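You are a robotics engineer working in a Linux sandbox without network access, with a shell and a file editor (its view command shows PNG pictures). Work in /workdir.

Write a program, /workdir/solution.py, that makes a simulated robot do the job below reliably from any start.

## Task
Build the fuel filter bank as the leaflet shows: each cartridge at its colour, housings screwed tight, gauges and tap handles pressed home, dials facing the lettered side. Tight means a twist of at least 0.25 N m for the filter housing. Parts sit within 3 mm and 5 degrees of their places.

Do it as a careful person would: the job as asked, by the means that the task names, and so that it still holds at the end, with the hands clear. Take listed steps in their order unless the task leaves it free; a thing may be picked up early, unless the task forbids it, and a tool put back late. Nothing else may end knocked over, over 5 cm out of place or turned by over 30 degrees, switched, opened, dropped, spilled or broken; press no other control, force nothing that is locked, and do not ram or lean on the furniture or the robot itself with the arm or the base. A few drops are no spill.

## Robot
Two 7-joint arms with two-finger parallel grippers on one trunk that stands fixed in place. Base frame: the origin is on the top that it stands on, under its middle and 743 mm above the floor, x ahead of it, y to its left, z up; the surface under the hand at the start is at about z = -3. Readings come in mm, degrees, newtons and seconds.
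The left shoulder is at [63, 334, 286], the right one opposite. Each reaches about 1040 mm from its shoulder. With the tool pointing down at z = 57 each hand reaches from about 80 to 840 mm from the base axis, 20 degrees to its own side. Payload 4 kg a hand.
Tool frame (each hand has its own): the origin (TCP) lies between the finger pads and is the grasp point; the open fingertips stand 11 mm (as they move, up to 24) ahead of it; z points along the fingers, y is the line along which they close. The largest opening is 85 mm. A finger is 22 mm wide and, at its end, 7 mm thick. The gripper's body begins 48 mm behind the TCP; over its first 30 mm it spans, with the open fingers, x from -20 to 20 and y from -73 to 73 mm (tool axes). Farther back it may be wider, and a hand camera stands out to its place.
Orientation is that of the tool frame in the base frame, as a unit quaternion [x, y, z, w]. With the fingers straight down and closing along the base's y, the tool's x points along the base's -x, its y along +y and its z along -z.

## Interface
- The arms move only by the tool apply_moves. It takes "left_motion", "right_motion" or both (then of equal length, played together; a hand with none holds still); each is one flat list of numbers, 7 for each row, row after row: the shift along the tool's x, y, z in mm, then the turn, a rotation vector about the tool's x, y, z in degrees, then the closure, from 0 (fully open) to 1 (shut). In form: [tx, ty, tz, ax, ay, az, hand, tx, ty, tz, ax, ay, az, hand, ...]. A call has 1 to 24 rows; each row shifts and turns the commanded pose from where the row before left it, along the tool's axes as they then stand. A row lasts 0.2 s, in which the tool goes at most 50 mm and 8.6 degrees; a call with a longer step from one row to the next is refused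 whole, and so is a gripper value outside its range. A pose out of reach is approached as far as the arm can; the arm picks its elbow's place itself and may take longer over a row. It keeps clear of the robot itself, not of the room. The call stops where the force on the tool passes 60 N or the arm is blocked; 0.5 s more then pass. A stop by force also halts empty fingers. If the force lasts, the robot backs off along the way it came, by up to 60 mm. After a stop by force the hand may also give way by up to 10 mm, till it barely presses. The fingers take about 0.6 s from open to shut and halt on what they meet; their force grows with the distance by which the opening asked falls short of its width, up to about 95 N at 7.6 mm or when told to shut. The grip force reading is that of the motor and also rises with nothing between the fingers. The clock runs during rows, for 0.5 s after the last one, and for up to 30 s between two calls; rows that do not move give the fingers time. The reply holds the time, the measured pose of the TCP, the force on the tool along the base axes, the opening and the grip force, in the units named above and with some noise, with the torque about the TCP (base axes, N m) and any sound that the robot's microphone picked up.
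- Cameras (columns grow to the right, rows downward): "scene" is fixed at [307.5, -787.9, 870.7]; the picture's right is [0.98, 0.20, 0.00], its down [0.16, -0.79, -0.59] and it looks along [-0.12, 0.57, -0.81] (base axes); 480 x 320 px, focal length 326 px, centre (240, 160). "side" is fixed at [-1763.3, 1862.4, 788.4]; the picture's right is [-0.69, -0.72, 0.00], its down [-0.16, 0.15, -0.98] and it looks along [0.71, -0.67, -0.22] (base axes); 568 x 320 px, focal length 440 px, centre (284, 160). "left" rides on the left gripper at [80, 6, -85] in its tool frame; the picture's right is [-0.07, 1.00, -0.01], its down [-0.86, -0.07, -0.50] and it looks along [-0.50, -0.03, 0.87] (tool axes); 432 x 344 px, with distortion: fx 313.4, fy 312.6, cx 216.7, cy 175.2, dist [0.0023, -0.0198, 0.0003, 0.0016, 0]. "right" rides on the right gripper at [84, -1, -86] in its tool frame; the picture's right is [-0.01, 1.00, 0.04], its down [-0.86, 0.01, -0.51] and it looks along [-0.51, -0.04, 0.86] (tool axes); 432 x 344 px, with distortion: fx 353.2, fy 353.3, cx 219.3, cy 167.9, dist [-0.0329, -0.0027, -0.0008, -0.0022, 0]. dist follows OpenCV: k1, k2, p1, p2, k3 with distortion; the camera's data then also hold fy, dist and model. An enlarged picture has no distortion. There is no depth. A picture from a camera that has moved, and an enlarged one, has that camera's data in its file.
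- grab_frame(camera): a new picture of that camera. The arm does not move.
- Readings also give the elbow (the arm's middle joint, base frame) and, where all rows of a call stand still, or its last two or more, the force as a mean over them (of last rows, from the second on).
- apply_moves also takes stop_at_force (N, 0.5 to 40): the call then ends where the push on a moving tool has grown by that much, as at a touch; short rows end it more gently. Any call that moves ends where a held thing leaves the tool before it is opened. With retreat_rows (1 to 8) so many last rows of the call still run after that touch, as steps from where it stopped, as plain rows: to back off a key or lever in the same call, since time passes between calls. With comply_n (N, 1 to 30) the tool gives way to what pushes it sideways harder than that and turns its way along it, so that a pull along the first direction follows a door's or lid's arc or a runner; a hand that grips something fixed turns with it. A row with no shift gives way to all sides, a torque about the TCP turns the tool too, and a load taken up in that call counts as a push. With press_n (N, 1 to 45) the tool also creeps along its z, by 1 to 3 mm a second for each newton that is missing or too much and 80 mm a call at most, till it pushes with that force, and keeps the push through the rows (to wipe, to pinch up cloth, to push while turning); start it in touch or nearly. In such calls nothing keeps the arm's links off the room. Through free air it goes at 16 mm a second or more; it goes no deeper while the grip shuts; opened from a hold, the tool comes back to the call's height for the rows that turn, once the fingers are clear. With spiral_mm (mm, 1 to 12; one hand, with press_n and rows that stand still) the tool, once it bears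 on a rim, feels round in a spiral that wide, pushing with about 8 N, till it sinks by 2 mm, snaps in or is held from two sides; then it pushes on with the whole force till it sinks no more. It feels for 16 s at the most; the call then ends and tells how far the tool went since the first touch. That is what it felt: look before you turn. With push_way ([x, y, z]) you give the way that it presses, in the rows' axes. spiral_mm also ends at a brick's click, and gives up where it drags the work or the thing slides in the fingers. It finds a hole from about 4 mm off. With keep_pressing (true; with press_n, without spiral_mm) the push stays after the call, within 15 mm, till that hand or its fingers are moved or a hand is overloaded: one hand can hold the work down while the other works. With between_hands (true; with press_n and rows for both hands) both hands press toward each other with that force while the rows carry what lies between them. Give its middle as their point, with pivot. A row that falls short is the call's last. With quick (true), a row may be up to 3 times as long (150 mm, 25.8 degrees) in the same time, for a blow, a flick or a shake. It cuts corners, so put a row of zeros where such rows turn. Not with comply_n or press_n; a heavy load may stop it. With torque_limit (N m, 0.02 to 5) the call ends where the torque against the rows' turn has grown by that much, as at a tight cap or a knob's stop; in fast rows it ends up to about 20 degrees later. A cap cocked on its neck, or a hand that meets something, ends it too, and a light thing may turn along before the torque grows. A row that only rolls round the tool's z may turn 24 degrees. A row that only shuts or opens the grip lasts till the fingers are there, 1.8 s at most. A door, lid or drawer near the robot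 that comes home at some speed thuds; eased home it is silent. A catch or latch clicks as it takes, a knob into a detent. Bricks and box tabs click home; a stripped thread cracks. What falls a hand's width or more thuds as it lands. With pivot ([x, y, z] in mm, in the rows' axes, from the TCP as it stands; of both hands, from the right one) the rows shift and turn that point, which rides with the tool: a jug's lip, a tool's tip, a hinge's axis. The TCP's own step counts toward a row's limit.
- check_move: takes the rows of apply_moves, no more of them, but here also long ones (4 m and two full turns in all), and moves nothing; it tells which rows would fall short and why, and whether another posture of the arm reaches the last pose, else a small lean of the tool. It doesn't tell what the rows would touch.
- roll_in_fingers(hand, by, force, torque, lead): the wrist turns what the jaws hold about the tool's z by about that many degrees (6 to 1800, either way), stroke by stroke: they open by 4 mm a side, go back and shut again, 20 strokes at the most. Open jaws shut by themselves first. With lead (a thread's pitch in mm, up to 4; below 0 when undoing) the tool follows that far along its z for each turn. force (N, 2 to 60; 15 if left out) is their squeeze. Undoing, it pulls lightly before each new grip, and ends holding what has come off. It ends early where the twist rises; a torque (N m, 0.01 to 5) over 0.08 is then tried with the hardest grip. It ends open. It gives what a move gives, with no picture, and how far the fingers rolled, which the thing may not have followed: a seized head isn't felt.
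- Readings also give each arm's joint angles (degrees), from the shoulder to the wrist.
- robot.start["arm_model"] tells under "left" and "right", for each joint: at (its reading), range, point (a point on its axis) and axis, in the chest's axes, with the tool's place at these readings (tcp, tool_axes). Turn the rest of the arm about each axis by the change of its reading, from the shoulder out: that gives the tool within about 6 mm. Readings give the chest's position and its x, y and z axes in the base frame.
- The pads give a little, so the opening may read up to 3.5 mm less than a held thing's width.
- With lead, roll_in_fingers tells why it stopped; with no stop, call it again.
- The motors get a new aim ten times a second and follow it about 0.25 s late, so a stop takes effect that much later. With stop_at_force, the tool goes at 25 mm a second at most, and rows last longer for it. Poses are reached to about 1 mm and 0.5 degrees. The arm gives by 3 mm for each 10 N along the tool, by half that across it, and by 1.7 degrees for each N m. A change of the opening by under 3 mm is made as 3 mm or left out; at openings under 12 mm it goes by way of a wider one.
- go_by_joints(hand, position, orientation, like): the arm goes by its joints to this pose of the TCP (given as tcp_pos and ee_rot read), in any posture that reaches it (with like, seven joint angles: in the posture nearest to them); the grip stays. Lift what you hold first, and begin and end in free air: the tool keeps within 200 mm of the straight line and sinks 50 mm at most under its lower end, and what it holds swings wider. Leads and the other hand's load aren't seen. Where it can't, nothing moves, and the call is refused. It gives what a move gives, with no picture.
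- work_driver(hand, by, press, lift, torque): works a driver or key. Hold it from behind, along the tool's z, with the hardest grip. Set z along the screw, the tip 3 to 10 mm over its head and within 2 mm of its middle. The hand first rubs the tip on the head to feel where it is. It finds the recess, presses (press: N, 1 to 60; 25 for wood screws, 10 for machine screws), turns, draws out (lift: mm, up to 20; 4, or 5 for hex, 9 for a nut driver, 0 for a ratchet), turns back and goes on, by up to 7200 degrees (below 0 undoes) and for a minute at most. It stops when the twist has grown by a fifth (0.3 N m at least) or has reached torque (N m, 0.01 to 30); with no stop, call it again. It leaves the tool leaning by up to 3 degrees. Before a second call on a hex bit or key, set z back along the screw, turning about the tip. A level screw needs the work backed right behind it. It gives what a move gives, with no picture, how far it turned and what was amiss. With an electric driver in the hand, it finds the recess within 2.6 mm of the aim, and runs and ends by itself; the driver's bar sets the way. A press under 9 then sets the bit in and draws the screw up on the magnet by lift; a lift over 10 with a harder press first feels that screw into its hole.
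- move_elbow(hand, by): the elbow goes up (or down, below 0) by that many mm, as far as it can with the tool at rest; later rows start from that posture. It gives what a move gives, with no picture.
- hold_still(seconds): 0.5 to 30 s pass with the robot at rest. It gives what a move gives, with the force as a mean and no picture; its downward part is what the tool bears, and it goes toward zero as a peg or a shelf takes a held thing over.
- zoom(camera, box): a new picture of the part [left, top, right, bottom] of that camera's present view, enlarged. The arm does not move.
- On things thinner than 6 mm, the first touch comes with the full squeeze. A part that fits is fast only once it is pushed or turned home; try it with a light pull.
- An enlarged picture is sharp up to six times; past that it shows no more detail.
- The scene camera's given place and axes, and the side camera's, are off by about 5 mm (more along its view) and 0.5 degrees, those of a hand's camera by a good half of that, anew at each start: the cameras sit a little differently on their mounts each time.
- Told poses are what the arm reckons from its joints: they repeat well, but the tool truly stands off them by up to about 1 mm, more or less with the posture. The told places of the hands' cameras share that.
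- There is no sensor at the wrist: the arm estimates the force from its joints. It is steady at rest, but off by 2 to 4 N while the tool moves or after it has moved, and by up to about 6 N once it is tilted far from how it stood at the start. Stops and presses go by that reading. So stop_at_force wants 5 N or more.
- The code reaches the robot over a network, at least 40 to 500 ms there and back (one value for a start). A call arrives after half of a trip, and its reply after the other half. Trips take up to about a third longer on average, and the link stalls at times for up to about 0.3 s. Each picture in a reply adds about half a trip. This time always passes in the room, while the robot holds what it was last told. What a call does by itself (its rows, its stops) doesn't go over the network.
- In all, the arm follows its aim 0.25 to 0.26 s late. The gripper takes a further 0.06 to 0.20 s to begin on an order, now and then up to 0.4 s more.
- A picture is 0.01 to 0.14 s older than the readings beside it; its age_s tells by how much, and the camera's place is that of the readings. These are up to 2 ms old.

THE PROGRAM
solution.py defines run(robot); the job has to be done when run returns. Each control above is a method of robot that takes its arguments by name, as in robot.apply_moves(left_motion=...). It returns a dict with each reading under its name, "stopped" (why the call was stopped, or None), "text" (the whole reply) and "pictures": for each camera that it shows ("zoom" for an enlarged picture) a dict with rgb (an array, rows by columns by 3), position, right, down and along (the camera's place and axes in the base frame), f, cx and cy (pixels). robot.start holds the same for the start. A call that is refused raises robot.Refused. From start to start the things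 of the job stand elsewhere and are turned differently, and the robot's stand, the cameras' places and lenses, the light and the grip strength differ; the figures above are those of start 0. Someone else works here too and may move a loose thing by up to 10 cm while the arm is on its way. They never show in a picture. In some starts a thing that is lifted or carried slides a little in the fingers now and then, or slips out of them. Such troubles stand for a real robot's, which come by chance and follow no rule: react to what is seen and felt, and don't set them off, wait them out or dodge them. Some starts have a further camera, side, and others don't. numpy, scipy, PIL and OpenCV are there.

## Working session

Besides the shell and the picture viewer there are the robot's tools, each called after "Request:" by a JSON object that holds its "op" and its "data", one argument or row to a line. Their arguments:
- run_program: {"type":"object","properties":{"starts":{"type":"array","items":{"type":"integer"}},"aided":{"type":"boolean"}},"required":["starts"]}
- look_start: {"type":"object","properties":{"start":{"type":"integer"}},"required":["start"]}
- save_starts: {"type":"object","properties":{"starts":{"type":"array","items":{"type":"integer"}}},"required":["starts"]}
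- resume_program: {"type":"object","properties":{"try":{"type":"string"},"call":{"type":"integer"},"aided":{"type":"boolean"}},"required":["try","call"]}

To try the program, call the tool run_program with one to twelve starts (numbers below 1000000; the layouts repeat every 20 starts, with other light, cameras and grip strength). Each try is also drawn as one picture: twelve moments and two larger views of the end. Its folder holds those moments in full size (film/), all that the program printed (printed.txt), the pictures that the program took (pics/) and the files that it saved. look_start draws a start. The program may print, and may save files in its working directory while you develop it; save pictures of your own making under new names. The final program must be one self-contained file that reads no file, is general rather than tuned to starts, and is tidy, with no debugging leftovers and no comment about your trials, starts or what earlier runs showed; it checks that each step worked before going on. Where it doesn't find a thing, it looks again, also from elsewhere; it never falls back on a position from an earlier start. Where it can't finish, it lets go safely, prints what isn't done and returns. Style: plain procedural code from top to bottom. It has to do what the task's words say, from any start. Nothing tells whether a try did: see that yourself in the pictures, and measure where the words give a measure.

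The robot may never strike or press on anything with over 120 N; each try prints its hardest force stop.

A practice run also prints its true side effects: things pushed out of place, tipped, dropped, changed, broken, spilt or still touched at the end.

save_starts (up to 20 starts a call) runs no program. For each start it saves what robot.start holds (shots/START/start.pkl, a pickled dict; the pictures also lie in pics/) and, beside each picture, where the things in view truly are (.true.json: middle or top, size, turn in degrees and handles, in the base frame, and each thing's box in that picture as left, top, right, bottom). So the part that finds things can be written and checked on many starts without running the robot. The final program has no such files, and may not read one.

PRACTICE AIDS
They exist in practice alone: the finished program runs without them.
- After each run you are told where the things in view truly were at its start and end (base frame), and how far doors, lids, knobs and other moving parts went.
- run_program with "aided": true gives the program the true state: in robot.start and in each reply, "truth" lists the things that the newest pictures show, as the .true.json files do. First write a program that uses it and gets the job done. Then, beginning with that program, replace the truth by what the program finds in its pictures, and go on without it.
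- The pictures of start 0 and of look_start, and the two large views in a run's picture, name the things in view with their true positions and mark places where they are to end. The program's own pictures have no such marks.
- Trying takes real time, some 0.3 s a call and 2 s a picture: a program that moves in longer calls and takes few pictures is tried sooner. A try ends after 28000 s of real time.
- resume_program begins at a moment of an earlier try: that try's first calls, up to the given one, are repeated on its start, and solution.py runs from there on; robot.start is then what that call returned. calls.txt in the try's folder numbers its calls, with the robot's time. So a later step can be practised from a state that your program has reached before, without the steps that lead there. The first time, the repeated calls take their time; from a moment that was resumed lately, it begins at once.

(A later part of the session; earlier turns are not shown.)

Request:
{"op": "run_program", "data": {
  "starts": [180,182,183,186,188,191,197,199]
}}

```text
start 180: the program ran to its end; ended at 1851 s after 878 calls; force stops 0; side effects: none; picture: runs/056_start180/film.png
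truly, at the start (base frame, mm): seal ring middle [206.0, -330.0, 16.0], turned 70.0 degrees; core tube middle [360.0, -326.0, 39.0], turned -168.0 degrees; coarse cartridge middle [388.0, 305.0, 30.0], turned 51.0 degrees; end plug middle [220.0, -141.0, 10.0], turned -14.0 degrees; seal ring middle [207.0, -399.0, 16.0], turned 102.0 degrees; core tube middle [395.0, -404.0, 39.0], turned 104.0 degrees; medium cartridge middle [301.0, 187.0, 30.0], turned -146.0 degrees; end plug middle [475.0, -514.0, 10.0], turned 169.0 degrees; seal ring middle [202.0, -475.0, 16.0], turned 94.0 degrees; core tube middle [371.0, -479.0, 39.0], turned -7.0 degrees; fine cartridge middle [429.0, 239.0, 30.0], turned 20.0 degrees; end plug middle [360.0, -161.0, 10.0], turned -41.0 degrees; filter housing middle [308.0, 428.0, 47.0], turned -115.0 degrees; filter housing middle [556.0, 261.0, 21.0], turned 138.0 degrees; filter housing middle [410.0, 153.0, 21.0], turned -70.0 degrees; pressure gauge middle [305.0, -328.0, 16.0], turned 2.0 degrees
truly, at the end (base frame, mm): seal ring middle [265.0, 34.0, 33.0], turned 47.0 degrees; core tube middle [265.0, 35.0, 78.0], turned -165.0 degrees; coarse cartridge middle [265.0, 35.0, 78.0], turned 51.0 degrees; end plug middle [272.0, -42.0, 112.0], turned -5.0 degrees; seal ring middle [272.0, -42.0, 33.0], turned -134.0 degrees; core tube middle [272.0, -42.0, 78.0], turned 115.0 degrees; medium cartridge middle [271.0, -42.0, 78.0], turned 180.0 degrees; end plug middle [86.0, -278.0, 9.0], turned 165.0 degrees; seal ring middle [278.0, -118.0, 33.0], turned -166.0 degrees; core tube middle [279.0, -117.0, 78.0], turned 61.0 degrees; fine cartridge middle [278.0, -117.0, 78.0], turned -128.0 degrees; end plug middle [265.0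, 35.0, 113.0], turned -8.0 degrees; filter housing middle [308.0, 428.0, 47.0], turned -115.0 degrees; filter housing middle [556.0, 261.0, 21.0], turned 138.0 degrees; filter housing middle [410.0, 153.0, 21.0], turned -70.0 degrees; pressure gauge middle [303.0, -326.0, 16.0], turned 3.0 degrees
Setback with a ring: there is no way to the seat.
Look: STOW tube [ 133. -327.   22.] gap 2
Look: STOW cartridge [ 133. -359.   34.] gap 2
Look: STOW plug [ 102. -285.   13.] gap 2
Setback with a plug: the right hand did not get there.
Setback with a plug: a part is no longer where it was.
Look: STOW plug [  87. -275.   15.] gap 1
Not done: plug, housing, housing, housing, red handle, green handle, gauge, gauge.
 wall 2367 MB 561

start 182: the program ran to its end; ended at 3477 s after 1656 calls; force stops 0; side effects: none; picture: runs/056_start182/film.png
truly, at the start (base frame, mm): seal ring middle [320.0, -525.0, 13.0], turned 121.0 degrees; core tube middle [527.0, -464.0, 40.0], turned -120.0 degrees; coarse cartridge middle [278.0, 127.0, 29.0], turned -11.0 degrees; end plug middle [569.0, -506.0, 6.0], turned 107.0 degrees; seal ring middle [330.0, -599.0, 13.0], turned -83.0 degrees; core tube middle [517.0, -544.0, 40.0], turned 97.0 degrees; medium cartridge middle [333.0, 196.0, 29.0], turned -174.0 degrees; end plug middle [212.0, -385.0, 6.0], turned 48.0 degrees; seal ring middle [353.0, -681.0, 13.0], turned -73.0 degrees; core tube middle [525.0, -641.0, 40.0], turned 155.0 degrees; fine cartridge middle [236.0, 54.0, 29.0], turned -56.0 degrees; end plug middle [349.0, -399.0, 13.0], turned 112.0 degrees; filter housing middle [233.0, 312.0, 19.0], turned 2.0 degrees; filter housing middle [397.0, 132.0, 49.0], turned -87.0 degrees;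 filter housing middle [404.0, 16.0, 19.0], turned -42.0 degrees; pressure gauge middle [455.0, -417.0, 3.0], turned -48.0 degrees
truly, at the end (base frame, mm): seal ring middle [285.0, -121.0, 33.0], turned -163.0 degrees; core tube middle [285.0, -121.0, 85.0], turned -35.0 degrees; coarse cartridge middle [285.0, -120.0, 85.0], turned -108.0 degrees; end plug middle [285.0, -121.0, 124.0], turned -168.0 degrees; seal ring middle [294.0, -208.0, 33.0], turned -25.0 degrees; core tube middle [294.0, -208.0, 85.0], turned 159.0 degrees; medium cartridge middle [294.0, -209.0, 85.0], turned 96.0 degrees; end plug middle [295.0, -208.0, 124.0], turned 176.0 degrees; seal ring middle [304.0, -295.0, 33.0], turned 32.0 degrees; core tube middle [304.0, -296.0, 85.0], turned 12.0 degrees; fine cartridge middle [304.0, -296.0, 85.0], turned -105.0 degrees; end plug middle [304.0, -296.0, 124.0], turned -160.0 degrees; filter housing middle [304.0, -296.0, 91.0], turned -165.0 degrees; filter housing middle [285.0, -121.0, 91.0], turned -87.0 degrees; filter housing middle [294.0, -208.0, 91.0], turned -150.0 degrees; pressure gauge middle [305.0, -53.0, 69.0], turned -83.0 degrees
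Setback with a ring: the left arm was stopped (stopped (left hand): the held thing left the tool; the commanded pose is now the measured one).
Setback with a tube: a part is no longer where it was.
Setback with a tube: a part is no longer where it was.
Setback with a tube: a part is no longer where it was.
Look: STOW tube [ 136. -327.   20.] gap 1
Look: STOW cartridge [ 115. -388.   36.] gap 2
Setback with a plug: a part is no longer where it was.
Look: STOW plug [ 103. -285.    9.] gap 1
Look: STOW plug [  82. -390.   10.] gap 2
Look: DRAG plug right [  77. -387.    4.] [ 24. -66.   0.] 47 43
Setback with a plug: a part lies otherwise than it seemed.
Look: STOW housing [174. 359.  48.] gap 9
Look: STOW handle [ 111. -367.   12.] gap 1
Look: STOW handle [  88. -387.   14.] gap 2
Look: DRAG handle right [  86. -385.    1.] [ 24. -66.   0.] 47 57
Look: STOW gauge [ 128. -370.   32.] gap 7
Look: STOW gauge [114. 275.  27.] gap 4
The filter bank is built.
 wall 4306 MB 382

start 183: the program ran to its end; ended at 4293 s after 2024 calls; force stops 0; side effects: fb gauge1 is still touched; picture: runs/056_start183/film.png
truly, at the start (base frame, mm): seal ring middle [236.0, -324.0, 11.0], turned -81.0 degrees; core tube middle [399.0, -303.0, 34.0], turned 139.0 degrees; coarse cartridge middle [390.0, 392.0, 25.0], turned 29.0 degrees; end plug middle [132.0, -145.0, 5.0], turned 83.0 degrees; seal ring middle [252.0, -391.0, 11.0], turned -57.0 degrees; core tube middle [407.0, -348.0, 34.0], turned -94.0 degrees; medium cartridge middle [173.0, 311.0, 25.0], turned -95.0 degrees; end plug middle [398.0, -76.0, 5.0], turned 147.0 degrees; seal ring middle [256.0, -458.0, 11.0], turned 115.0 degrees; core tube middle [428.0, -450.0, 34.0], turned -172.0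 degrees; fine cartridge middle [208.0, 201.0, 25.0], turned -21.0 degrees; end plug middle [225.0, -241.0, 5.0], turned -130.0 degrees; filter housing middle [276.0, 453.0, 16.0], turned -6.0 degrees; filter housing middle [406.0, 310.0, 16.0], turned -25.0 degrees; filter housing middle [474.0, 167.0, 16.0], turned 101.0 degrees; pressure gauge middle [337.0, -394.0, 11.0], turned 176.0 degrees
truly, at the end (base frame, mm): seal ring middle [286.0, 26.0, 28.0], turned 16.0 degrees; core tube middle [286.0, 26.0, 73.0], turned 152.0 degrees; coarse cartridge middle [286.0, 26.0, 73.0], turned -93.0 degrees; end plug middle [281.0, -51.0, 107.0], turned 160.0 degrees; seal ring middle [280.0, -50.0, 28.0], turned 45.0 degrees; core tube middle [281.0, -50.0, 73.0], turned -10.0 degrees; medium cartridge middle [281.0, -50.0, 73.0], turned -83.0 degrees; end plug middle [275.0, -126.0, 107.0], turned -19.0 degrees; seal ring middle [275.0, -126.0, 28.0], turned -174.0 degrees; core tube middle [275.0, -126.0, 73.0], turned -45.0 degrees; fine cartridge middle [275.0, -126.0, 73.0], turned -22.0 degrees; end plug middle [286.0, 26.0, 107.0], turned -54.0 degrees; filter housing middle [275.0, -126.0, 79.0], turned -39.0 degrees; filter housing middle [280.0, -50.0, 79.0], turned 5.0 degrees; filter housing middle [286.0, 26.0, 79.0], turned 1.0 degrees; pressure gauge middle [314.0, 81.0, 60.0], turned -94.0 degrees
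Look: STOW tube [ 111. -274.   23.] gap 2
Look: STOW cartridge [ 135. -302.   31.] gap 2
Look: STOW plug [ 122. -333.    9.] gap 2
Setback with a plug: the right hand did not get there.
Setback with a plug: the right arm was stopped (stopped (right hand): the held thing left the tool; the commanded pose is now the measured one).
Setback with a plug: a part lies otherwise than it seemed.
Look: STOW housing [131. 414.  54.] gap 10
Setback with a housing: a part is no longer where it was.
Look: STOW handle [113. 384.  21.] gap 9
Look: DRAG handle left [ 97. 377.   0.] [45. 54.  0.] 47 45
Look: DRAG handle left [102. 379.   0.] [35. 61.  0.] 47 39
Look: STOW handle [ 114. -299.   12.] gap 2
Look: DRAG handle left [ 112. -300.    0.] [26. 15.  0.] 26 50
Setback with a handle: the left hand missed the handle.
Look: STOW gauge [ 113. -387.   19.] gap 4
Look: DRAG gauge right [ 105. -388.   -4.] [ 54. -45.   0.] 47 52
Look: STOW gauge [ 124. -327.   26.] gap 1
Setback with a gauge: none is to be found.
Not done: gauge.
 wall 5091 MB 382

start 186: the program ran to its end; ended at 3157 s after 1608 calls; force stops 2, the hardest at 90 N; side effects: none; picture: runs/056_start186/film.png
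truly, at the start (base frame, mm): seal ring middle [108.0, -58.0, 15.0], turned -49.0 degrees; core tube middle [273.0, 59.0, 39.0], turned -115.0 degrees; coarse cartridge middle [288.0, 812.0, 29.0], turned -143.0 degrees; end plug middle [521.0, 21.0, 8.0], turned -64.0 degrees; seal ring middle [145.0, -114.0, 15.0], turned -73.0 degrees; core tube middle [283.0, -18.0, 39.0], turned -109.0 degrees; medium cartridge middle [360.0, 671.0, 29.0], turned -12.0 degrees; end plug middle [471.0, 146.0, 8.0], turned 103.0 degrees; seal ring middle [185.0, -182.0, 15.0], turned -68.0 degrees; core tube middle [330.0, -75.0, 39.0], turned -146.0 degrees; fine cartridge middle [405.0, 575.0, 29.0], turned 65.0 degrees; end plug middle [439.0, -191.0, 8.0], turned -123.0 degrees; filter housing middle [525.0, 752.0, 20.0], turned -136.0 degrees; filter housing middle [504.0, 623.0, 20.0], turned -164.0 degrees; filter housing middle [494.0, 521.0, 20.0], turned -7.0 degrees; pressure gauge middle [207.0, -3.0, 15.0], turned -55.0 degrees
truly, at the end (base frame, mm): seal ring middle [284.0, 225.0, 32.0], turned -68.0 degrees; core tube middle [293.0, 386.0, 80.0], turned 8.0 degrees; coarse cartridge middle [294.0, 386.0, 80.0], turned 142.0 degrees; end plug middle [294.0, 386.0, 116.0], turned 60.0 degrees; seal ring middle [289.0, 305.0, 32.0], turned -152.0 degrees; core tube middle [289.0, 305.0, 80.0], turned 2.0 degrees; medium cartridge middle [289.0, 306.0, 80.0], turned -66.0 degrees; end plug middle [284.0, 225.0, 116.0], turned 106.0 degrees; seal ring middle [294.0, 385.0, 32.0], turned 101.0 degrees; core tube middle [284.0, 225.0, 80.0], turned 123.0 degrees; fine cartridge middle [284.0, 225.0, 80.0], turned 69.0 degrees; end plug middle [290.0, 305.0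, 116.0], turned -14.0 degrees; filter housing middle [294.0, 386.0, 86.0], turned -161.0 degrees; filter housing middle [284.0, 225.0, 86.0], turned 84.0 degrees; filter housing middle [289.0, 306.0, 86.0], turned -82.0 degrees; pressure gauge middle [323.0, 444.0, 66.0], turned -94.0 degrees
Setback with a ring: the right arm was stopped (stopped in row 6 (right hand): the held thing left the tool; the commanded pose is now the measured one).
Look: STOW tube [132. 347.  26.] gap 2
Setback with a tube: the tube is not clearly seen in the fingers.
Setback with a tube: the left arm was stopped (stopped (left hand): the force on the tool passed its limit at 90 N (the readings are from after the stop); the commanded pose is now the measured one).
Setback with a tube: the left arm was stopped (stopped (left hand): the force on the tool passed its limit at 76 N (the readings are from after the stop); the commanded pose is now the measured one).
Look: STOW cartridge [ 96. 256.  35.] gap 2
Look: STOW plug [100. 378.  12.] gap 2
Setback with a plug: the left hand did not get there.
Look: STOW plug [111. 365.  12.] gap 1
Setback with a plug: the left hand did not get there.
Look: STOW housing [118. 412.  54.] gap 5
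Setback with a handle: the left arm was stopped (stopped (left hand): the held thing left the tool; the commanded pose is now the measured one).
Setback with a handle: the left arm was stopped (stopped (left hand): the held thing left the tool; the commanded pose is now the measured one).
Look: STOW handle [ 95. 383.  18.] gap 2
Look: STOW gauge [ 116. -282.   25.] gap 3
Setback with a gauge: the gauge is not clearly seen in the fingers.
Setback with a gauge: a part is no longer where it was.
Look: STOW gauge [102. 390.  24.] gap 4
Look: DRAG gauge left [109. 378.   5.] [32. 38.  0.] 47 69
The filter bank is built.
 wall 4156 MB 382

start 188: the program ran to its end; ended at 2358 s after 1151 calls; force stops 0; side effects: fb bowl2 is still touched; picture: runs/056_start188/film.png
truly, at the start (base frame, mm): seal ring middle [178.0, -240.0, 15.0], turned -74.0 degrees; core tube middle [344.0, -198.0, 40.0], turned -48.0 degrees; coarse cartridge middle [154.0, 498.0, 30.0], turned -96.0 degrees; end plug middle [458.0, -442.0, 9.0], turned -36.0 degrees; seal ring middle [200.0, -307.0, 15.0], turned -60.0 degrees; core tube middle [361.0, -259.0, 40.0], turned -143.0 degrees; medium cartridge middle [353.0, 344.0, 30.0], turned 176.0 degrees; end plug middle [283.0, -418.0, 9.0], turned 42.0 degrees; seal ring middle [223.0, -384.0, 15.0], turned -78.0 degrees; core tube middle [402.0, -330.0, 40.0], turned -4.0 degrees; fine cartridge middle [411.0, 218.0, 30.0], turned 94.0 degrees; end plug middle [446.0, -39.0, 9.0], turned -114.0 degrees; filter housing middle [467.0, 454.0, 48.0], turned -82.0 degrees; filter housing middle [489.0, 258.0, 20.0], turned 86.0 degrees; filter housing middle [394.0, 104.0, 20.0], turned 83.0 degrees; pressure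 gauge middle [513.0, -307.0, 5.0], turned 22.0 degrees
truly, at the end (base frame, mm): seal ring middle [296.0, -16.0, 33.0], turned -17.0 degrees; core tube middle [306.0, 148.0, 82.0], turned 35.0 degrees; coarse cartridge middle [305.0, 148.0, 82.0], turned -158.0 degrees; end plug middle [296.0, -15.0, 118.0], turned -70.0 degrees; seal ring middle [300.0, 66.0, 33.0], turned 42.0 degrees; core tube middle [300.0, 66.0, 82.0], turned 176.0 degrees; medium cartridge middle [300.0, 66.0, 82.0], turned 176.0 degrees; end plug middle [301.0, 67.0, 118.0], turned 101.0 degrees; seal ring middle [306.0, 148.0, 33.0], turned 43.0 degrees; core tube middle [295.0, -15.0, 82.0], turned -95.0 degrees; fine cartridge middle [295.0, -16.0, 82.0], turned 88.0 degrees; end plug middle [306.0, 147.0, 118.0], turned -31.0 degrees; filter housing middle [306.0, 148.0, 88.0], turned 35.0 degrees; filter housing middle [300.0, 66.0, 88.0], turned 58.0 degrees; filter housing middle [129.0, -398.0, 53.0], turned -29.0 degrees; pressure gauge middle [513.0, -307.0, 5.0], turned 22.0 degrees
Look: STOW tube [ 130. -367.   26.] gap 2
Setback with a tube: the tube is not clearly seen in the fingers.
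Look: STOW cartridge [ 88. 256.  35.] gap 2
Setback with a cartridge: the cartridge is not clearly seen in the fingers.
Setback with a cartridge: a part lies otherwise than it seemed.
Look: STOW plug [  88. -275.   11.] gap 2
Look: STOW plug [ 101. -283.   11.] gap 2
Look: STOW housing [ 130. -397.   54.] gap 4
Setback with a housing: none is to be found.
Not done: housing, red handle, green handle, gauge, gauge.
 wall 3214 MB 387

start 191: the program ran to its end; ended at 3554 s after 1697 calls; force stops 0; side effects: none; picture: runs/056_start191/film.png
truly, at the start (base frame, mm): seal ring middle [109.0, -652.0, 13.0], turned -56.0 degrees; core tube middle [253.0, -553.0, 38.0], turned -125.0 degrees; coarse cartridge middle [398.0, -213.0, 28.0], turned -132.0 degrees; end plug middle [327.0, -302.0, 7.0], turned 66.0 degrees; seal ring middle [137.0, -724.0, 13.0], turned -76.0 degrees; core tube middle [319.0, -645.0, 38.0], turned 137.0 degrees; medium cartridge middle [271.0, 130.0, 28.0], turned 37.0 degrees; end plug middle [223.0, -538.0, 7.0], turned 33.0 degrees; seal ring middle [171.0, -787.0, 13.0], turned 94.0 degrees; core tube middle [329.0, -726.0, 38.0], turned 177.0 degrees; fine cartridge middle [236.0, 1.0, 28.0], turned -34.0 degrees; end plug middle [429.0, -832.0, 7.0], turned -97.0 degrees; filter housing middle [435.0, 118.0, 19.0], turned 21.0 degrees; filter housing middle [386.0, 17.0, 19.0], turned 178.0 degrees; filter housing middle [439.0, -92.0, 19.0], turned 17.0 degrees; pressure gauge middle [490.0, -654.0, 3.0], turned 157.0 degrees
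truly, at the end (base frame, mm): seal ring middle [265.0, -423.0, 31.0], turned -79.0 degrees; core tube middle [264.0, -422.0, 79.0], turned 19.0 degrees; coarse cartridge middle [262.0, -261.0, 79.0], turned -106.0 degrees; end plug middle [264.0, -341.0, 115.0], turned 74.0 degrees; seal ring middle [263.0, -340.0, 31.0], turned 16.0 degrees; core tube middle [264.0, -341.0, 79.0], turned 131.0 degrees; medium cartridge middle [264.0, -341.0, 79.0], turned 38.0 degrees; end plug middle [262.0, -261.0, 115.0], turned 105.0 degrees; seal ring middle [262.0, -261.0, 31.0], turned -163.0 degrees; core tube middle [261.0, -260.0, 79.0], turned -99.0 degrees; fine cartridge middle [264.0, -422.0, 79.0], turned -177.0 degrees; end plug middle [265.0, -422.0, 115.0], turned 14.0 degrees; filter housing middle [263.0, -341.0, 85.0], turned 35.0 degrees; filter housing middle [262.0, -260.0, 85.0], turned 36.0 degrees; filter housing middle [265.0, -422.0, 85.0], turned 20.0 degrees; pressure gauge middle [286.0, -200.0, 65.0], turned -89.0 degrees
Look: STOW tube [ 123. -298.   23.] gap 2
Setback with a tube: the tube is not clearly seen in the fingers.
Look: STOW cartridge [ 120. -388.   30.] gap 2
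Setback with a cartridge: a part is no longer where it was.
Look: STOW plug [  91. -383.   10.] gap 2
Look: STOW plug [  87. -274.   13.] gap 2
Look: DRAG plug left [  91. -270.    8.] [25. 43.  0.] 26 40
Look: STOW housing [159. 293.  48.] gap 4
Look: STOW handle [  88. -276.   15.] gap 2
Look: STOW handle [ 99. 282.  20.] gap 2
Look: STOW gauge [ 104. -277.   28.] gap 2
Look: STOW gauge [121. 287.  25.] gap 3
The filter bank is built.
 wall 4276 MB 382

start 197: the program ran to its end; ended at 3776 s after 1756 calls; force stops 0; side effects: none; picture: runs/056_start197/film.png
truly, at the start (base frame, mm): seal ring middle [240.0, -340.0, 12.0], turned 79.0 degrees; core tube middle [395.0, -351.0, 36.0], turned -138.0 degrees; coarse cartridge middle [352.0, 367.0, 26.0], turned -146.0 degrees; end plug middle [205.0, -577.0, 6.0], turned 125.0 degrees; seal ring middle [233.0, -413.0, 12.0], turned -102.0 degrees; core tube middle [418.0, -389.0, 36.0], turned -70.0 degrees; medium cartridge middle [441.0, 222.0, 26.0], turned 124.0 degrees; end plug middle [321.0, -396.0, 16.0], turned 11.0 degrees; seal ring middle [232.0, -486.0, 12.0], turned 90.0 degrees; core tube middle [434.0, -476.0, 36.0], turned -173.0 degrees; fine cartridge middle [301.0, 111.0, 26.0], turned -135.0 degrees; end plug middle [142.0, -431.0, 6.0], turned 76.0 degrees; filter housing middle [469.0, 347.0, 17.0], turned 6.0 degrees; filter housing middle [573.0, 229.0, 17.0], turned -173.0 degrees; filter housing middle [443.0, 57.0, 17.0], turned 10.0 degrees; pressure gauge middle [456.0, -421.0, 8.0], turned 100.0 degrees
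truly, at the end (base frame, mm): seal ring middle [278.0, -173.0, 29.0], turned 161.0 degrees; core tube middle [286.0, -15.0, 77.0], turned -131.0 degrees; coarse cartridge middle [287.0, -14.0, 77.0], turned 95.0 degrees; end plug middle [287.0, -14.0, 112.0], turned -13.0 degrees; seal ring middle [287.0, -14.0, 29.0], turned 44.0 degrees; core tube middle [282.0, -94.0, 77.0], turned 27.0 degrees; medium cartridge middle [282.0, -95.0, 77.0], turned 66.0 degrees; end plug middle [278.0, -173.0, 112.0], turned -30.0 degrees; seal ring middle [282.0, -93.0, 29.0], turned 160.0 degrees; core tube middle [277.0, -173.0, 77.0], turned 178.0 degrees; fine cartridge middle [278.0, -173.0, 77.0], turned 83.0 degrees; end plug middle [282.0, -94.0, 112.0], turned 109.0 degrees; filter housing middle [282.0, -94.0, 83.0], turned -8.0 degrees; filter housing middle [278.0, -173.0, 83.0], turned 89.0 degrees; filter housing middle [286.0, -14.0, 83.0], turned -8.0 degrees; pressure gauge middle [315.0, 43.0, 63.0], turned -93.0 degrees
Look: STOW tube [ 137. -329.   20.] gap 1
Look: STOW cartridge [ 137. -364.   29.] gap 2
Setback with a plug: the right arm was stopped (stopped (right hand): the held thing left the tool; the commanded pose is now the measured one).
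Look: STOW plug [ 86. 386.   8.] gap 2
Setback with a plug: the left hand did not get there.
Look: STOW plug [ 86. 273.   8.] gap 2
Setback with a plug: a part lies otherwise than it seemed.
Look: STOW housing [142. 269.  52.] gap 8
Setback with a housing: the right arm was stopped (stopped in row 7 (right hand): the held thing left the tool; the commanded pose is now the measured one).
Setback with a housing: the right hand touches something.
Look: STOW handle [  81. -271.   17.] gap 2
Setback with a handle: the right arm was stopped (stopped (right hand): the held thing left the tool; the commanded pose is now the measured one).
Setback with a handle: the left arm was stopped (stopped in row 7 (left hand): the held thing left the tool; the commanded pose is now the measured one).
Look: STOW gauge [ 133. -346.   28.] gap 7
Look: DRAG gauge right [ 113. -366.    2.] [ 26. -15.   0.] 47 68
Look: STOW gauge [ 133. -350.   26.] gap 6
The filter bank is built.
 wall 4581 MB 382

start 199: the program ran to its end; ended at 4406 s after 1924 calls; force stops 0; side effects: none; picture: runs/056_start199/film.png
truly, at the start (base frame, mm): seal ring middle [237.0, 116.0, 14.0], turned 84.0 degrees; core tube middle [399.0, 140.0, 38.0], turned 41.0 degrees; coarse cartridge middle [228.0, 649.0, 28.0], turned -93.0 degrees; end plug middle [340.0, 333.0, 7.0], turned 125.0 degrees; seal ring middle [238.0, 50.0, 14.0], turned -82.0 degrees; core tube middle [404.0, 47.0, 38.0], turned -143.0 degrees; medium cartridge middle [260.0, 792.0, 28.0], turned -146.0 degrees; end plug middle [144.0, 182.0, 7.0], turned -170.0 degrees; seal ring middle [247.0, -23.0, 14.0], turned 92.0 degrees; core tube middle [442.0, 4.0, 38.0], turned 3.0 degrees; fine cartridge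 middle [111.0, 575.0, 28.0], turned -73.0 degrees; end plug middle [162.0, -67.0, 7.0], turned -33.0 degrees; filter housing middle [457.0, 769.0, 19.0], turned 23.0 degrees; filter housing middle [339.0, 666.0, 19.0], turned -12.0 degrees; filter housing middle [376.0, 523.0, 19.0], turned -114.0 degrees; pressure gauge middle [323.0, 17.0, 14.0], turned -16.0 degrees
truly, at the end (base frame, mm): seal ring middle [253.0, 276.0, 31.0], turned 49.0 degrees; core tube middle [243.0, 436.0, 79.0], turned -105.0 degrees; coarse cartridge middle [243.0, 437.0, 79.0], turned -138.0 degrees; end plug middle [243.0, 437.0, 114.0], turned 173.0 degrees; seal ring middle [248.0, 357.0, 31.0], turned -14.0 degrees; core tube middle [248.0, 357.0, 79.0], turned -136.0 degrees; medium cartridge middle [248.0, 356.0, 79.0], turned -136.0 degrees; end plug middle [253.0, 277.0, 115.0], turned -72.0 degrees; seal ring middle [243.0, 436.0, 31.0], turned 171.0 degrees; core tube middle [253.0, 276.0, 79.0], turned -69.0 degrees; fine cartridge middle [252.0, 277.0, 79.0], turned -33.0 degrees; end plug middle [249.0, 357.0, 114.0], turned 116.0 degrees; filter housing middle [253.0, 277.0, 85.0], turned 122.0 degrees; filter housing middle [243.0, 436.0, 85.0], turned 30.0 degrees; filter housing middle [248.0, 357.0, 85.0], turned -110.0 degrees; pressure gauge middle [265.0, 497.0, 64.0], turned -86.0 degrees
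Look: STOW tube [ 141. -336.   20.] gap 1
Setback with a tube: the left arm was stopped (stopped in row 7 (left hand): the held thing left the tool; the commanded pose is now the measured one).
Setback with a tube: the left arm has no clear way.
Look: STOW cartridge [111. 396.  32.] gap 2
Look: STOW plug [ 94. 278.  10.] gap 2
Setback with a plug: the right hand missed the plug.
Setback with a plug: a part is no longer where it was.
Setback with a plug: a part lies otherwise than it seemed.
Look: STOW plug [ 119. -309.   11.] gap 2
Setback with a housing: the right arm was stopped (stopped in row 5 (right hand): the held thing left the tool; the commanded pose is now the measured one).
Look: STOW housing [124. 245.  43.] gap 3
Setback with a handle: the left arm was stopped (stopped (left hand): the held thing left the tool; the commanded pose is now the measured one).
Setback with a handle: the left arm was stopped (stopped in row 6 (left hand): the held thing left the tool; the commanded pose is now the measured one).
Look: STOW handle [ 121. -325.   16.] gap 2
Setback with a handle: the right arm was stopped (stopped in row 1 (right hand): the arm was blocked (upper arm on something outside); the commanded pose is now the measured one).
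Look: STOW handle [ 92. 274.  21.] gap 10
Look: DRAG handle left [ 79. 271.   3.] [ 24. -66.   0.] 47 51
Setback with a handle: a part lies otherwise than it seemed.
Setback with a handle: a part lies otherwise than it seemed.
Look: STOW gauge [ 137. -330.   25.] gap 3
Setback with a gauge: a part is no longer where it was.
Setback with a gauge: the right hand missed the gauge.
Setback with a gauge: the right hand missed the gauge.
Look: STOW gauge [105. 264.   9.] gap 2
Setback with a gauge: the gauge is not clearly seen in the fingers.
The filter bank is built.
 wall 5475 MB 384
```

```bash
cd /workdir && cp dev/solution_050.py solution.py; n=$(grep -n "tube is not clearly seen" runs/056_start186/log.txt | head -1 | cut -d: -f1); sed -n "$((n-22)),$((n+22))p" runs/056_start186/log.txt | cut -c1-170
```

```text
   #359 t660.3 hold_ l {'seconds': 0.5} p[170.3, 411.5, 64.1] F[0.4, 2.9, 1.3] M[-0.05, -0.16, 0.1] w33.6 g0.1  
  LOG confirm tube [134. 354.   5.] [0.93] [ 0.3  0.3 -0.9] [-0.  0. -0.]
  LOG still gauge [208.  -3.  15.] [0.74]
   #362 t662.8 apply l {'stop_at_force': 8} p[159.3, 393.8, 43.0] F[-0.2, 1.2, -1.5] M[-0.05, 0.02, 0.06] w33.6 g0.0  
   #363 t664.7 apply l {'stop_at_force': 8} p[147.9, 375.7, 21.5] F[-0.1, 0.9, -1.4] M[-0.14, 0.09, 0.06] w33.6 g0.0  
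   #364 t665.5 apply l  p[147.8, 375.7, 21.5] F[0.0, 0.9, -1.6] M[-0.14, 0.09, 0.04] w33.6 g0.1  
   #365 t666.5 hold_ l {'seconds': 0.5} p[147.8, 375.7, 21.4] F[-0.1, 0.6, -1.5] M[-0.11, 0.08, 0.03] w33.6 g0.0  
   #366 t667.3 apply l  p[147.8, 375.7, 21.4] F[0.0, 0.9, -1.4] M[-0.13, 0.08, 0.04] w33.6 g0.1  
   #367 t668.3 hold_ l {'seconds': 0.5} p[147.8, 375.7, 21.4] F[-0.2, 0.8, -1.5] M[-0.12, 0.07, 0.05] w33.6 g0.1  
   #368 t669.1 apply l  p[148.7, 376.5, 20.2] F[-0.4, 0.9, -1.5] M[-0.16, 0.0, 0.18] w33.6 g0.1  
   #369 t670.2 hold_ l {'seconds': 0.5} p[148.6, 376.4, 20.3] F[-0.5, 1.0, -1.3] M[-0.15, -0.01, 0.16] w33.6 g0.1  
   #370 t671.1 apply l  p[148.6, 376.4, 20.3] F[-0.5, 0.9, -1.3] M[-0.16, 0.0, 0.17] w18.0 g17.6  
   #371 t673.1 apply l  p[148.3, 377.0, 120.3] F[0.1, 1.5, -0.9] M[-0.01, -0.08, 0.05] w17.2 g15.9  
   #372 t674.1 hold_ l {'seconds': 0.5} p[148.2, 376.7, 120.1] F[0.0, 1.2, -0.9] M[0.02, -0.08, 0.05] w17.2 g15.5  
  FIT in hand [-3.1  -0.15  2.    0.17 25.8   0.06  0.    0.    0.  ] [0.71]
   #374 t677.9 go_by r  p[369.5, -72.6, 337.3] F[0.9, 1.9, -0.5] M[-0.24, 0.1, -0.06] w56.9 g0.1  
   #375 t680.5 go_by r  p[190.7, 232.3, 213.6] F[1.7, 0.9, -0.5] M[0.08, 0.34, 0.04] w56.9 g0.1  
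   #376 t681.6 apply r  p[190.8, 232.1, 213.8] F[1.2, -0.1, -0.5] M[0.15, 0.28, -0.04] w84.8 g0.1  
   #377 t682.7 hold_ r {'seconds': 0.5} p[190.8, 232.1, 213.7] F[1.4, 0.0, -0.5] M[0.14, 0.3, -0.04] w84.8 g0.0  
   #379 t685.3 go_by r  p[368.7, -73.2, 336.1] F[0.3, 1.0, 0.6] M[-0.07, 0.16, -0.16] w84.8 g0.1  
   #380 t687.7 go_by r  p[253.1, -362.8, 400.0] F[0.4, 1.0, 1.1] M[-0.08, 0.1, -0.25] w84.8 g0.1  
  FIT in hand [-2.29 -0.12  2.26  0.11 28.11  0.01  0.    0.02  0.08] [0.66 0.19]
Setback with a tube: the tube is not clearly seen in the fingers.
   #381 t691.1 hold_ r {'seconds': 0.5} p[253.5, -362.5, 399.9] F[0.5, 0.9, 0.9] M[-0.06, 0.1, -0.24] w84.8 g0.0  
   #382 t693.8 go_by l  p[248.7, 309.0, 103.4] F[-1.0, 1.5, -0.9] M[-0.19, -0.17, 0.09] w17.2 g18.4 STOP stopped (left hand): the force on the tool passed its limit at 90
Setback with a tube: the left arm was stopped (stopped (left hand): the force on the tool passed its limit at 90 N (the readings are from after the stop); the commanded p
   #383 t694.9 hold_ l {'seconds': 0.5} p[248.4, 309.2, 103.3] F[-1.4, 4.1, 2.5] M[-0.23, -0.32, 0.2] w17.2 g18.5  stops so far: 1, the hardest at 90 N
   #384 t696.6 go_by l  p[253.3, 307.4, 104.2] F[0.5, 1.6, 4.2] M[0.13, -0.21, -0.14] w17.2 g18.6 STOP stopped (left hand): the force on the tool passed its limit at 76 N
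Setback with a tube: the left arm was stopped (stopped (left hand): the force on the tool passed its limit at 76 N (the readings are from after the stop); the commanded p
   #385 t697.6 hold_ l {'seconds': 0.5} p[253.1, 307.4, 104.1] F[-0.1, 2.2, 5.0] M[0.16, -0.28, -0.06] w17.2 g19.2  stops so far: 2, the hardest at 90 N
   #386 t699.5 go_by l  p[272.5, 364.7, 171.2] F[1.0, -0.2, -1.6] M[-0.03, -0.19, -0.3] w17.2 g18.8  stops so far: 2, the hardest at 90 N
   #387 t703.0 go_by l  p[399.4, 106.4, 81.1] F[0.2, 0.7, -0.8] M[-0.02, -0.14, -0.13] w17.2 g18.3  stops so far: 2, the hardest at 90 N
   #388 t706.5 apply l {'stop_at_force': 8} p[399.9, 107.1, 20.7] F[-1.0, 0.5, 3.2] M[0.28, -0.34, 0.1] w17.2 g18.4 STOP stopped in row 13 (left hand): the force on the t
   #389 t707.5 apply l  p[400.0, 107.1, 20.6] F[-1.3, 0.3, 1.3] M[0.32, -0.38, 0.08] w29.5 g0.0  stops so far: 2, the hardest at 90 N
   #390 t708.8 apply l  p[401.2, 149.7, 63.9] F[1.1, -1.1, -1.4] M[0.17, -0.12, -0.24] w29.5 g0.0  stops so far: 2, the hardest at 90 N
   #391 t711.1 apply r  p[253.4, -362.9, 399.8] F[0.5, 0.6, 0.5] M[0.0, 0.14, -0.21] w25.9 g0.1  stops so far: 2, the hardest at 90 N
   #392 t715.6 go_by l  p[186.8, 479.4, 399.9] F[1.6, 1.2, -1.2] M[-0.01, 0.21, -0.03] w29.5 g0.1  stops so far: 2, the hardest at 90 N
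   #393 t720.4 go_by r  p[439.8, -189.1, 298.6] F[0.2, 0.8, 0.6] M[-0.06, 0.01, -0.22] w25.9 g0.0  stops so far: 2, the hardest at 90 N
   #394 t725.0 go_by r  p[400.3, 94.5, 81.8] F[-0.3, 0.1, 1.1] M[0.04, -0.1, -0.15] w25.9 g0.0  stops so far: 2, the hardest at 90 N
   #395 t725.9 apply r  p[400.0, 94.6, 81.8] F[-0.2, 0.4, 0.7] M[0.02, -0.08, -0.17] w33.6 g0.0  stops so far: 2, the hardest at 90 N
   #396 t727.0 hold_ r {'seconds': 0.5} p[400.0, 94.6, 81.8] F[-0.3, 0.4, 0.7] M[0.02, -0.09, -0.17] w33.6 g0.0  stops so far: 2, the hardest at 90 N
  LOG confirm tube [400.  81.   4.] [0.57, 0.56, 0.55, 0.51, 0.92] [-3.2 -2.6  0. ] [ 0. -0. -0.]
   #399 t729.7 apply r {'stop_at_force': 8} p[396.2, 91.5, 51.9] F[0.1, 1.0, 0.4] M[-0.18, 0.12, 0.02] w34.0 g0.1  stops so far: 2, the hardest at 90 N
   #400 t731.7 apply r {'stop_at_force': 8} p[396.7, 91.5, 21.2] F[-0.1, 1.0, 0.2] M[-0.12, 0.1, 0.09] w33.6 g0.0  stops so far: 2, the hardest at 90 N
   #401 t732.5 apply r  p[396.7, 91.3, 22.1] F[-0.1, 1.0, 0.4] M[-0.12, 0.1, 0.08] w33.6 g0.1  stops so far: 2, the hardest at 90 N
```

```bash
cd /workdir && n=$(grep -n "upper arm on" runs/056_start199/log.txt | head -1 | cut -d: -f1); sed -n "$((n-12)),$((n+8))p" runs/056_start199/log.txt | cut -c1-230; echo; n=$(grep -n "touches something" runs/056_start197/log.txt | head -1 | cut -d: -f1); sed -n "$((n-9)),$((n+4))p" runs/056_start197/log.txt | cut -c1-170; grep -l "was blocked" runs/0[345]*/log.txt runs/0[345]*/printed.txt
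```

```text
   #1405 t3316.9 hold_ r {'seconds': 0.5} p[228.0, -290.4, 237.3] F[1.7, 1.7, 3.2] M[0.1, 0.18, -0.45] w85.1 g0.0  
  LOG candidate ('handle', 'red') [ 128. -321.    7.] 0.76
   #1407 t3321.0 apply r  p[228.0, -290.4, 237.3] F[1.7, 1.9, 3.3] M[0.08, 0.18, -0.45] w51.8 g0.1  
   #1408 t3335.9 go_by r  p[181.2, -318.3, 60.6] F[2.9, 3.8, 0.7] M[-0.16, 0.47, 0.04] w51.8 g0.1  
   #1409 t3337.1 apply r  p[181.3, -318.3, 60.6] F[2.9, 3.8, 0.7] M[-0.16, 0.46, 0.05] w60.5 g0.0  
   #1410 t3338.4 hold_ r {'seconds': 0.5} p[181.3, -318.3, 60.6] F[2.9, 3.7, 0.7] M[-0.15, 0.46, 0.04] w60.5 g0.1  
  LOG confirm handle [ 128. -321.    7.] [0.99] [-0.1  0.4 -0.1] [-0. -0.  2.]
   #1413 t3341.7 apply r {'stop_at_force': 8} p[159.2, -318.3, 39.5] F[2.5, 3.9, 1.2] M[-0.32, 0.34, 0.22] w60.2 g0.0  
   #1414 t3343.6 apply r {'stop_at_force': 8} p[138.9, -319.7, 18.3] F[1.4, 3.8, 2.3] M[-0.23, 0.09, 0.14] w60.2 g0.0  
   #1415 t3344.6 apply r  p[139.0, -319.6, 18.2] F[1.5, 4.1, 2.2] M[-0.26, 0.11, 0.17] w60.2 g0.0  
   #1416 t3345.8 hold_ r {'seconds': 0.5} p[138.9, -319.6, 18.2] F[1.5, 3.8, 2.2] M[-0.24, 0.14, 0.15] w60.2 g0.0  
   #1417 t3347.7 apply r  p[138.9, -319.6, 18.1] F[2.0, 3.8, 2.3] M[-0.26, 0.16, 0.09] w44.8 g18.2  
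   #1418 t3349.9 apply r  p[143.8, -320.6, 19.6] F[1.7, 3.7, 1.6] M[-0.38, 0.23, 0.21] w44.8 g18.3 STOP stopped in row 1 (right hand): the arm was blocked (upper arm on something outside); the commanded pose is now the measured on
Setback with a handle: the right arm was stopped (stopped in row 1 (right hand): the arm was blocked (upper arm on something outside); the commanded pose is now the measured one).
   #1419 t3351.2 hold_ r {'seconds': 0.5} p[144.4, -320.3, 20.2] F[2.1, 3.6, 2.5] M[-0.34, 0.22, 0.12] w44.8 g18.6  the right upper arm leant on something, up to 20 N | hardest press of base, trunk or arm so far: 60 N | stops so f
   #1420 t3360.1 go_by r  p[400.0, 244.7, 78.1] F[3.1, 3.4, 0.3] M[-0.44, 0.13, 0.17] w44.8 g18.2  the right upper arm leant on something, up to 14 N | hardest press of base, trunk or arm so far: 60 N | stops so far: 1
   #1421 t3363.4 apply r {'stop_at_force': 8} p[400.6, 244.9, 17.3] F[1.8, 1.4, 4.2] M[-0.32, -0.01, 0.23] w44.8 g18.3  hardest press of base, trunk or arm so far: 60 N | stops so far: 1
   #1422 t3364.8 apply r  p[400.3, 244.9, 15.8] F[1.3, 2.7, 2.4] M[-0.45, 0.03, 0.19] w56.0 g0.0  hardest press of base, trunk or arm so far: 60 N | stops so far: 1
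   #1423 t3366.4 apply r  p[400.5, 201.9, 57.7] F[2.0, 2.7, 2.2] M[-0.73, 0.31, 0.11] w56.0 g0.0  hardest press of base, trunk or arm so far: 60 N | stops so far: 1
   #1424 t3375.7 apply r  p[400.4, 202.4, 57.4] F[2.1, 2.8, 2.3] M[-0.74, 0.31, 0.12] w51.8 g0.0  hardest press of base, trunk or arm so far: 60 N | stops so far: 1
   #1425 t3378.9 go_by r  p[400.4, 203.0, 188.3] F[1.5, 2.8, 2.0] M[-0.6, 0.27, -0.15] w51.8 g0.0  hardest press of base, trunk or arm so far: 60 N | stops so far: 1

  LOG confirm housing [117. 251.  17.] [0.92] [ 1.5 -0.2  0.2] [ 0. -0.  0.]
   #1019 t2193.4 apply r {'stop_at_force': 8} p[117.7, 233.5, 54.1] F[0.5, -2.4, 2.0] M[0.26, -0.04, 0.12] w64.8 g0.0  
   #1020 t2195.3 apply r {'stop_at_force': 8} p[118.1, 241.8, 25.4] F[0.3, -1.0, 1.7] M[0.07, -0.04, -0.04] w64.8 g0.1  
   #1021 t2196.2 apply r  p[118.0, 241.8, 25.8] F[0.2, -0.9, 1.7] M[0.04, -0.05, -0.06] w64.8 g0.1  
   #1022 t2197.3 hold_ r {'seconds': 0.5} p[118.0, 241.8, 25.7] F[0.2, -0.9, 1.7] M[0.05, -0.04, -0.06] w64.8 g0.1  
   #1023 t2198.4 apply r  p[117.9, 241.8, 25.8] F[0.2, -1.2, 1.8] M[0.09, -0.04, -0.05] w48.0 g19.6  
   #1024 t2200.4 apply r  p[121.0, 238.2, 122.2] F[4.3, -3.8, -3.3] M[-0.03, -0.19, -0.12] w48.0 g19.3  
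   #1025 t2201.3 apply r  p[120.9, 239.4, 123.1] F[7.8, -8.5, -4.3] M[-0.11, -0.3, -0.17] w48.0 g19.2  
   #1026 t2202.2 apply r  p[121.1, 240.2, 123.6] F[12.0, -10.8, -5.4] M[-0.35, -0.3, -0.41] w48.0 g19.7  
Setback with a housing: the right hand touches something.
   #1027 t2203.3 hold_ r {'seconds': 0.5} p[121.1, 240.2, 123.6] F[11.6, -9.1, -6.3] M[-0.39, -0.33, -0.41] w48.0 g19.2  
   #1028 t2206.0 go_by l  p[186.8, 479.7, 400.0] F[-1.1, -0.4, 0.2] M[0.15, -0.18, -0.04] w85.2 g0.2  
   #1029 t2216.6 go_by r  p[424.9, -17.8, 86.3] F[0.1, 0.9, 3.2] M[0.04, -0.22, -0.3] w48.0 g19.7  
   #1030 t2220.3 apply r {'stop_at_force': 8} p[425.2, -17.2, 27.5] F[-0.9, -2.7, 4.8] M[0.6, -0.39, -0.06] w48.0 g20.1 STOP stopped in row 13 (right hand): the force on 
runs/056_start199/log.txt
runs/056_start199/printed.txt
```

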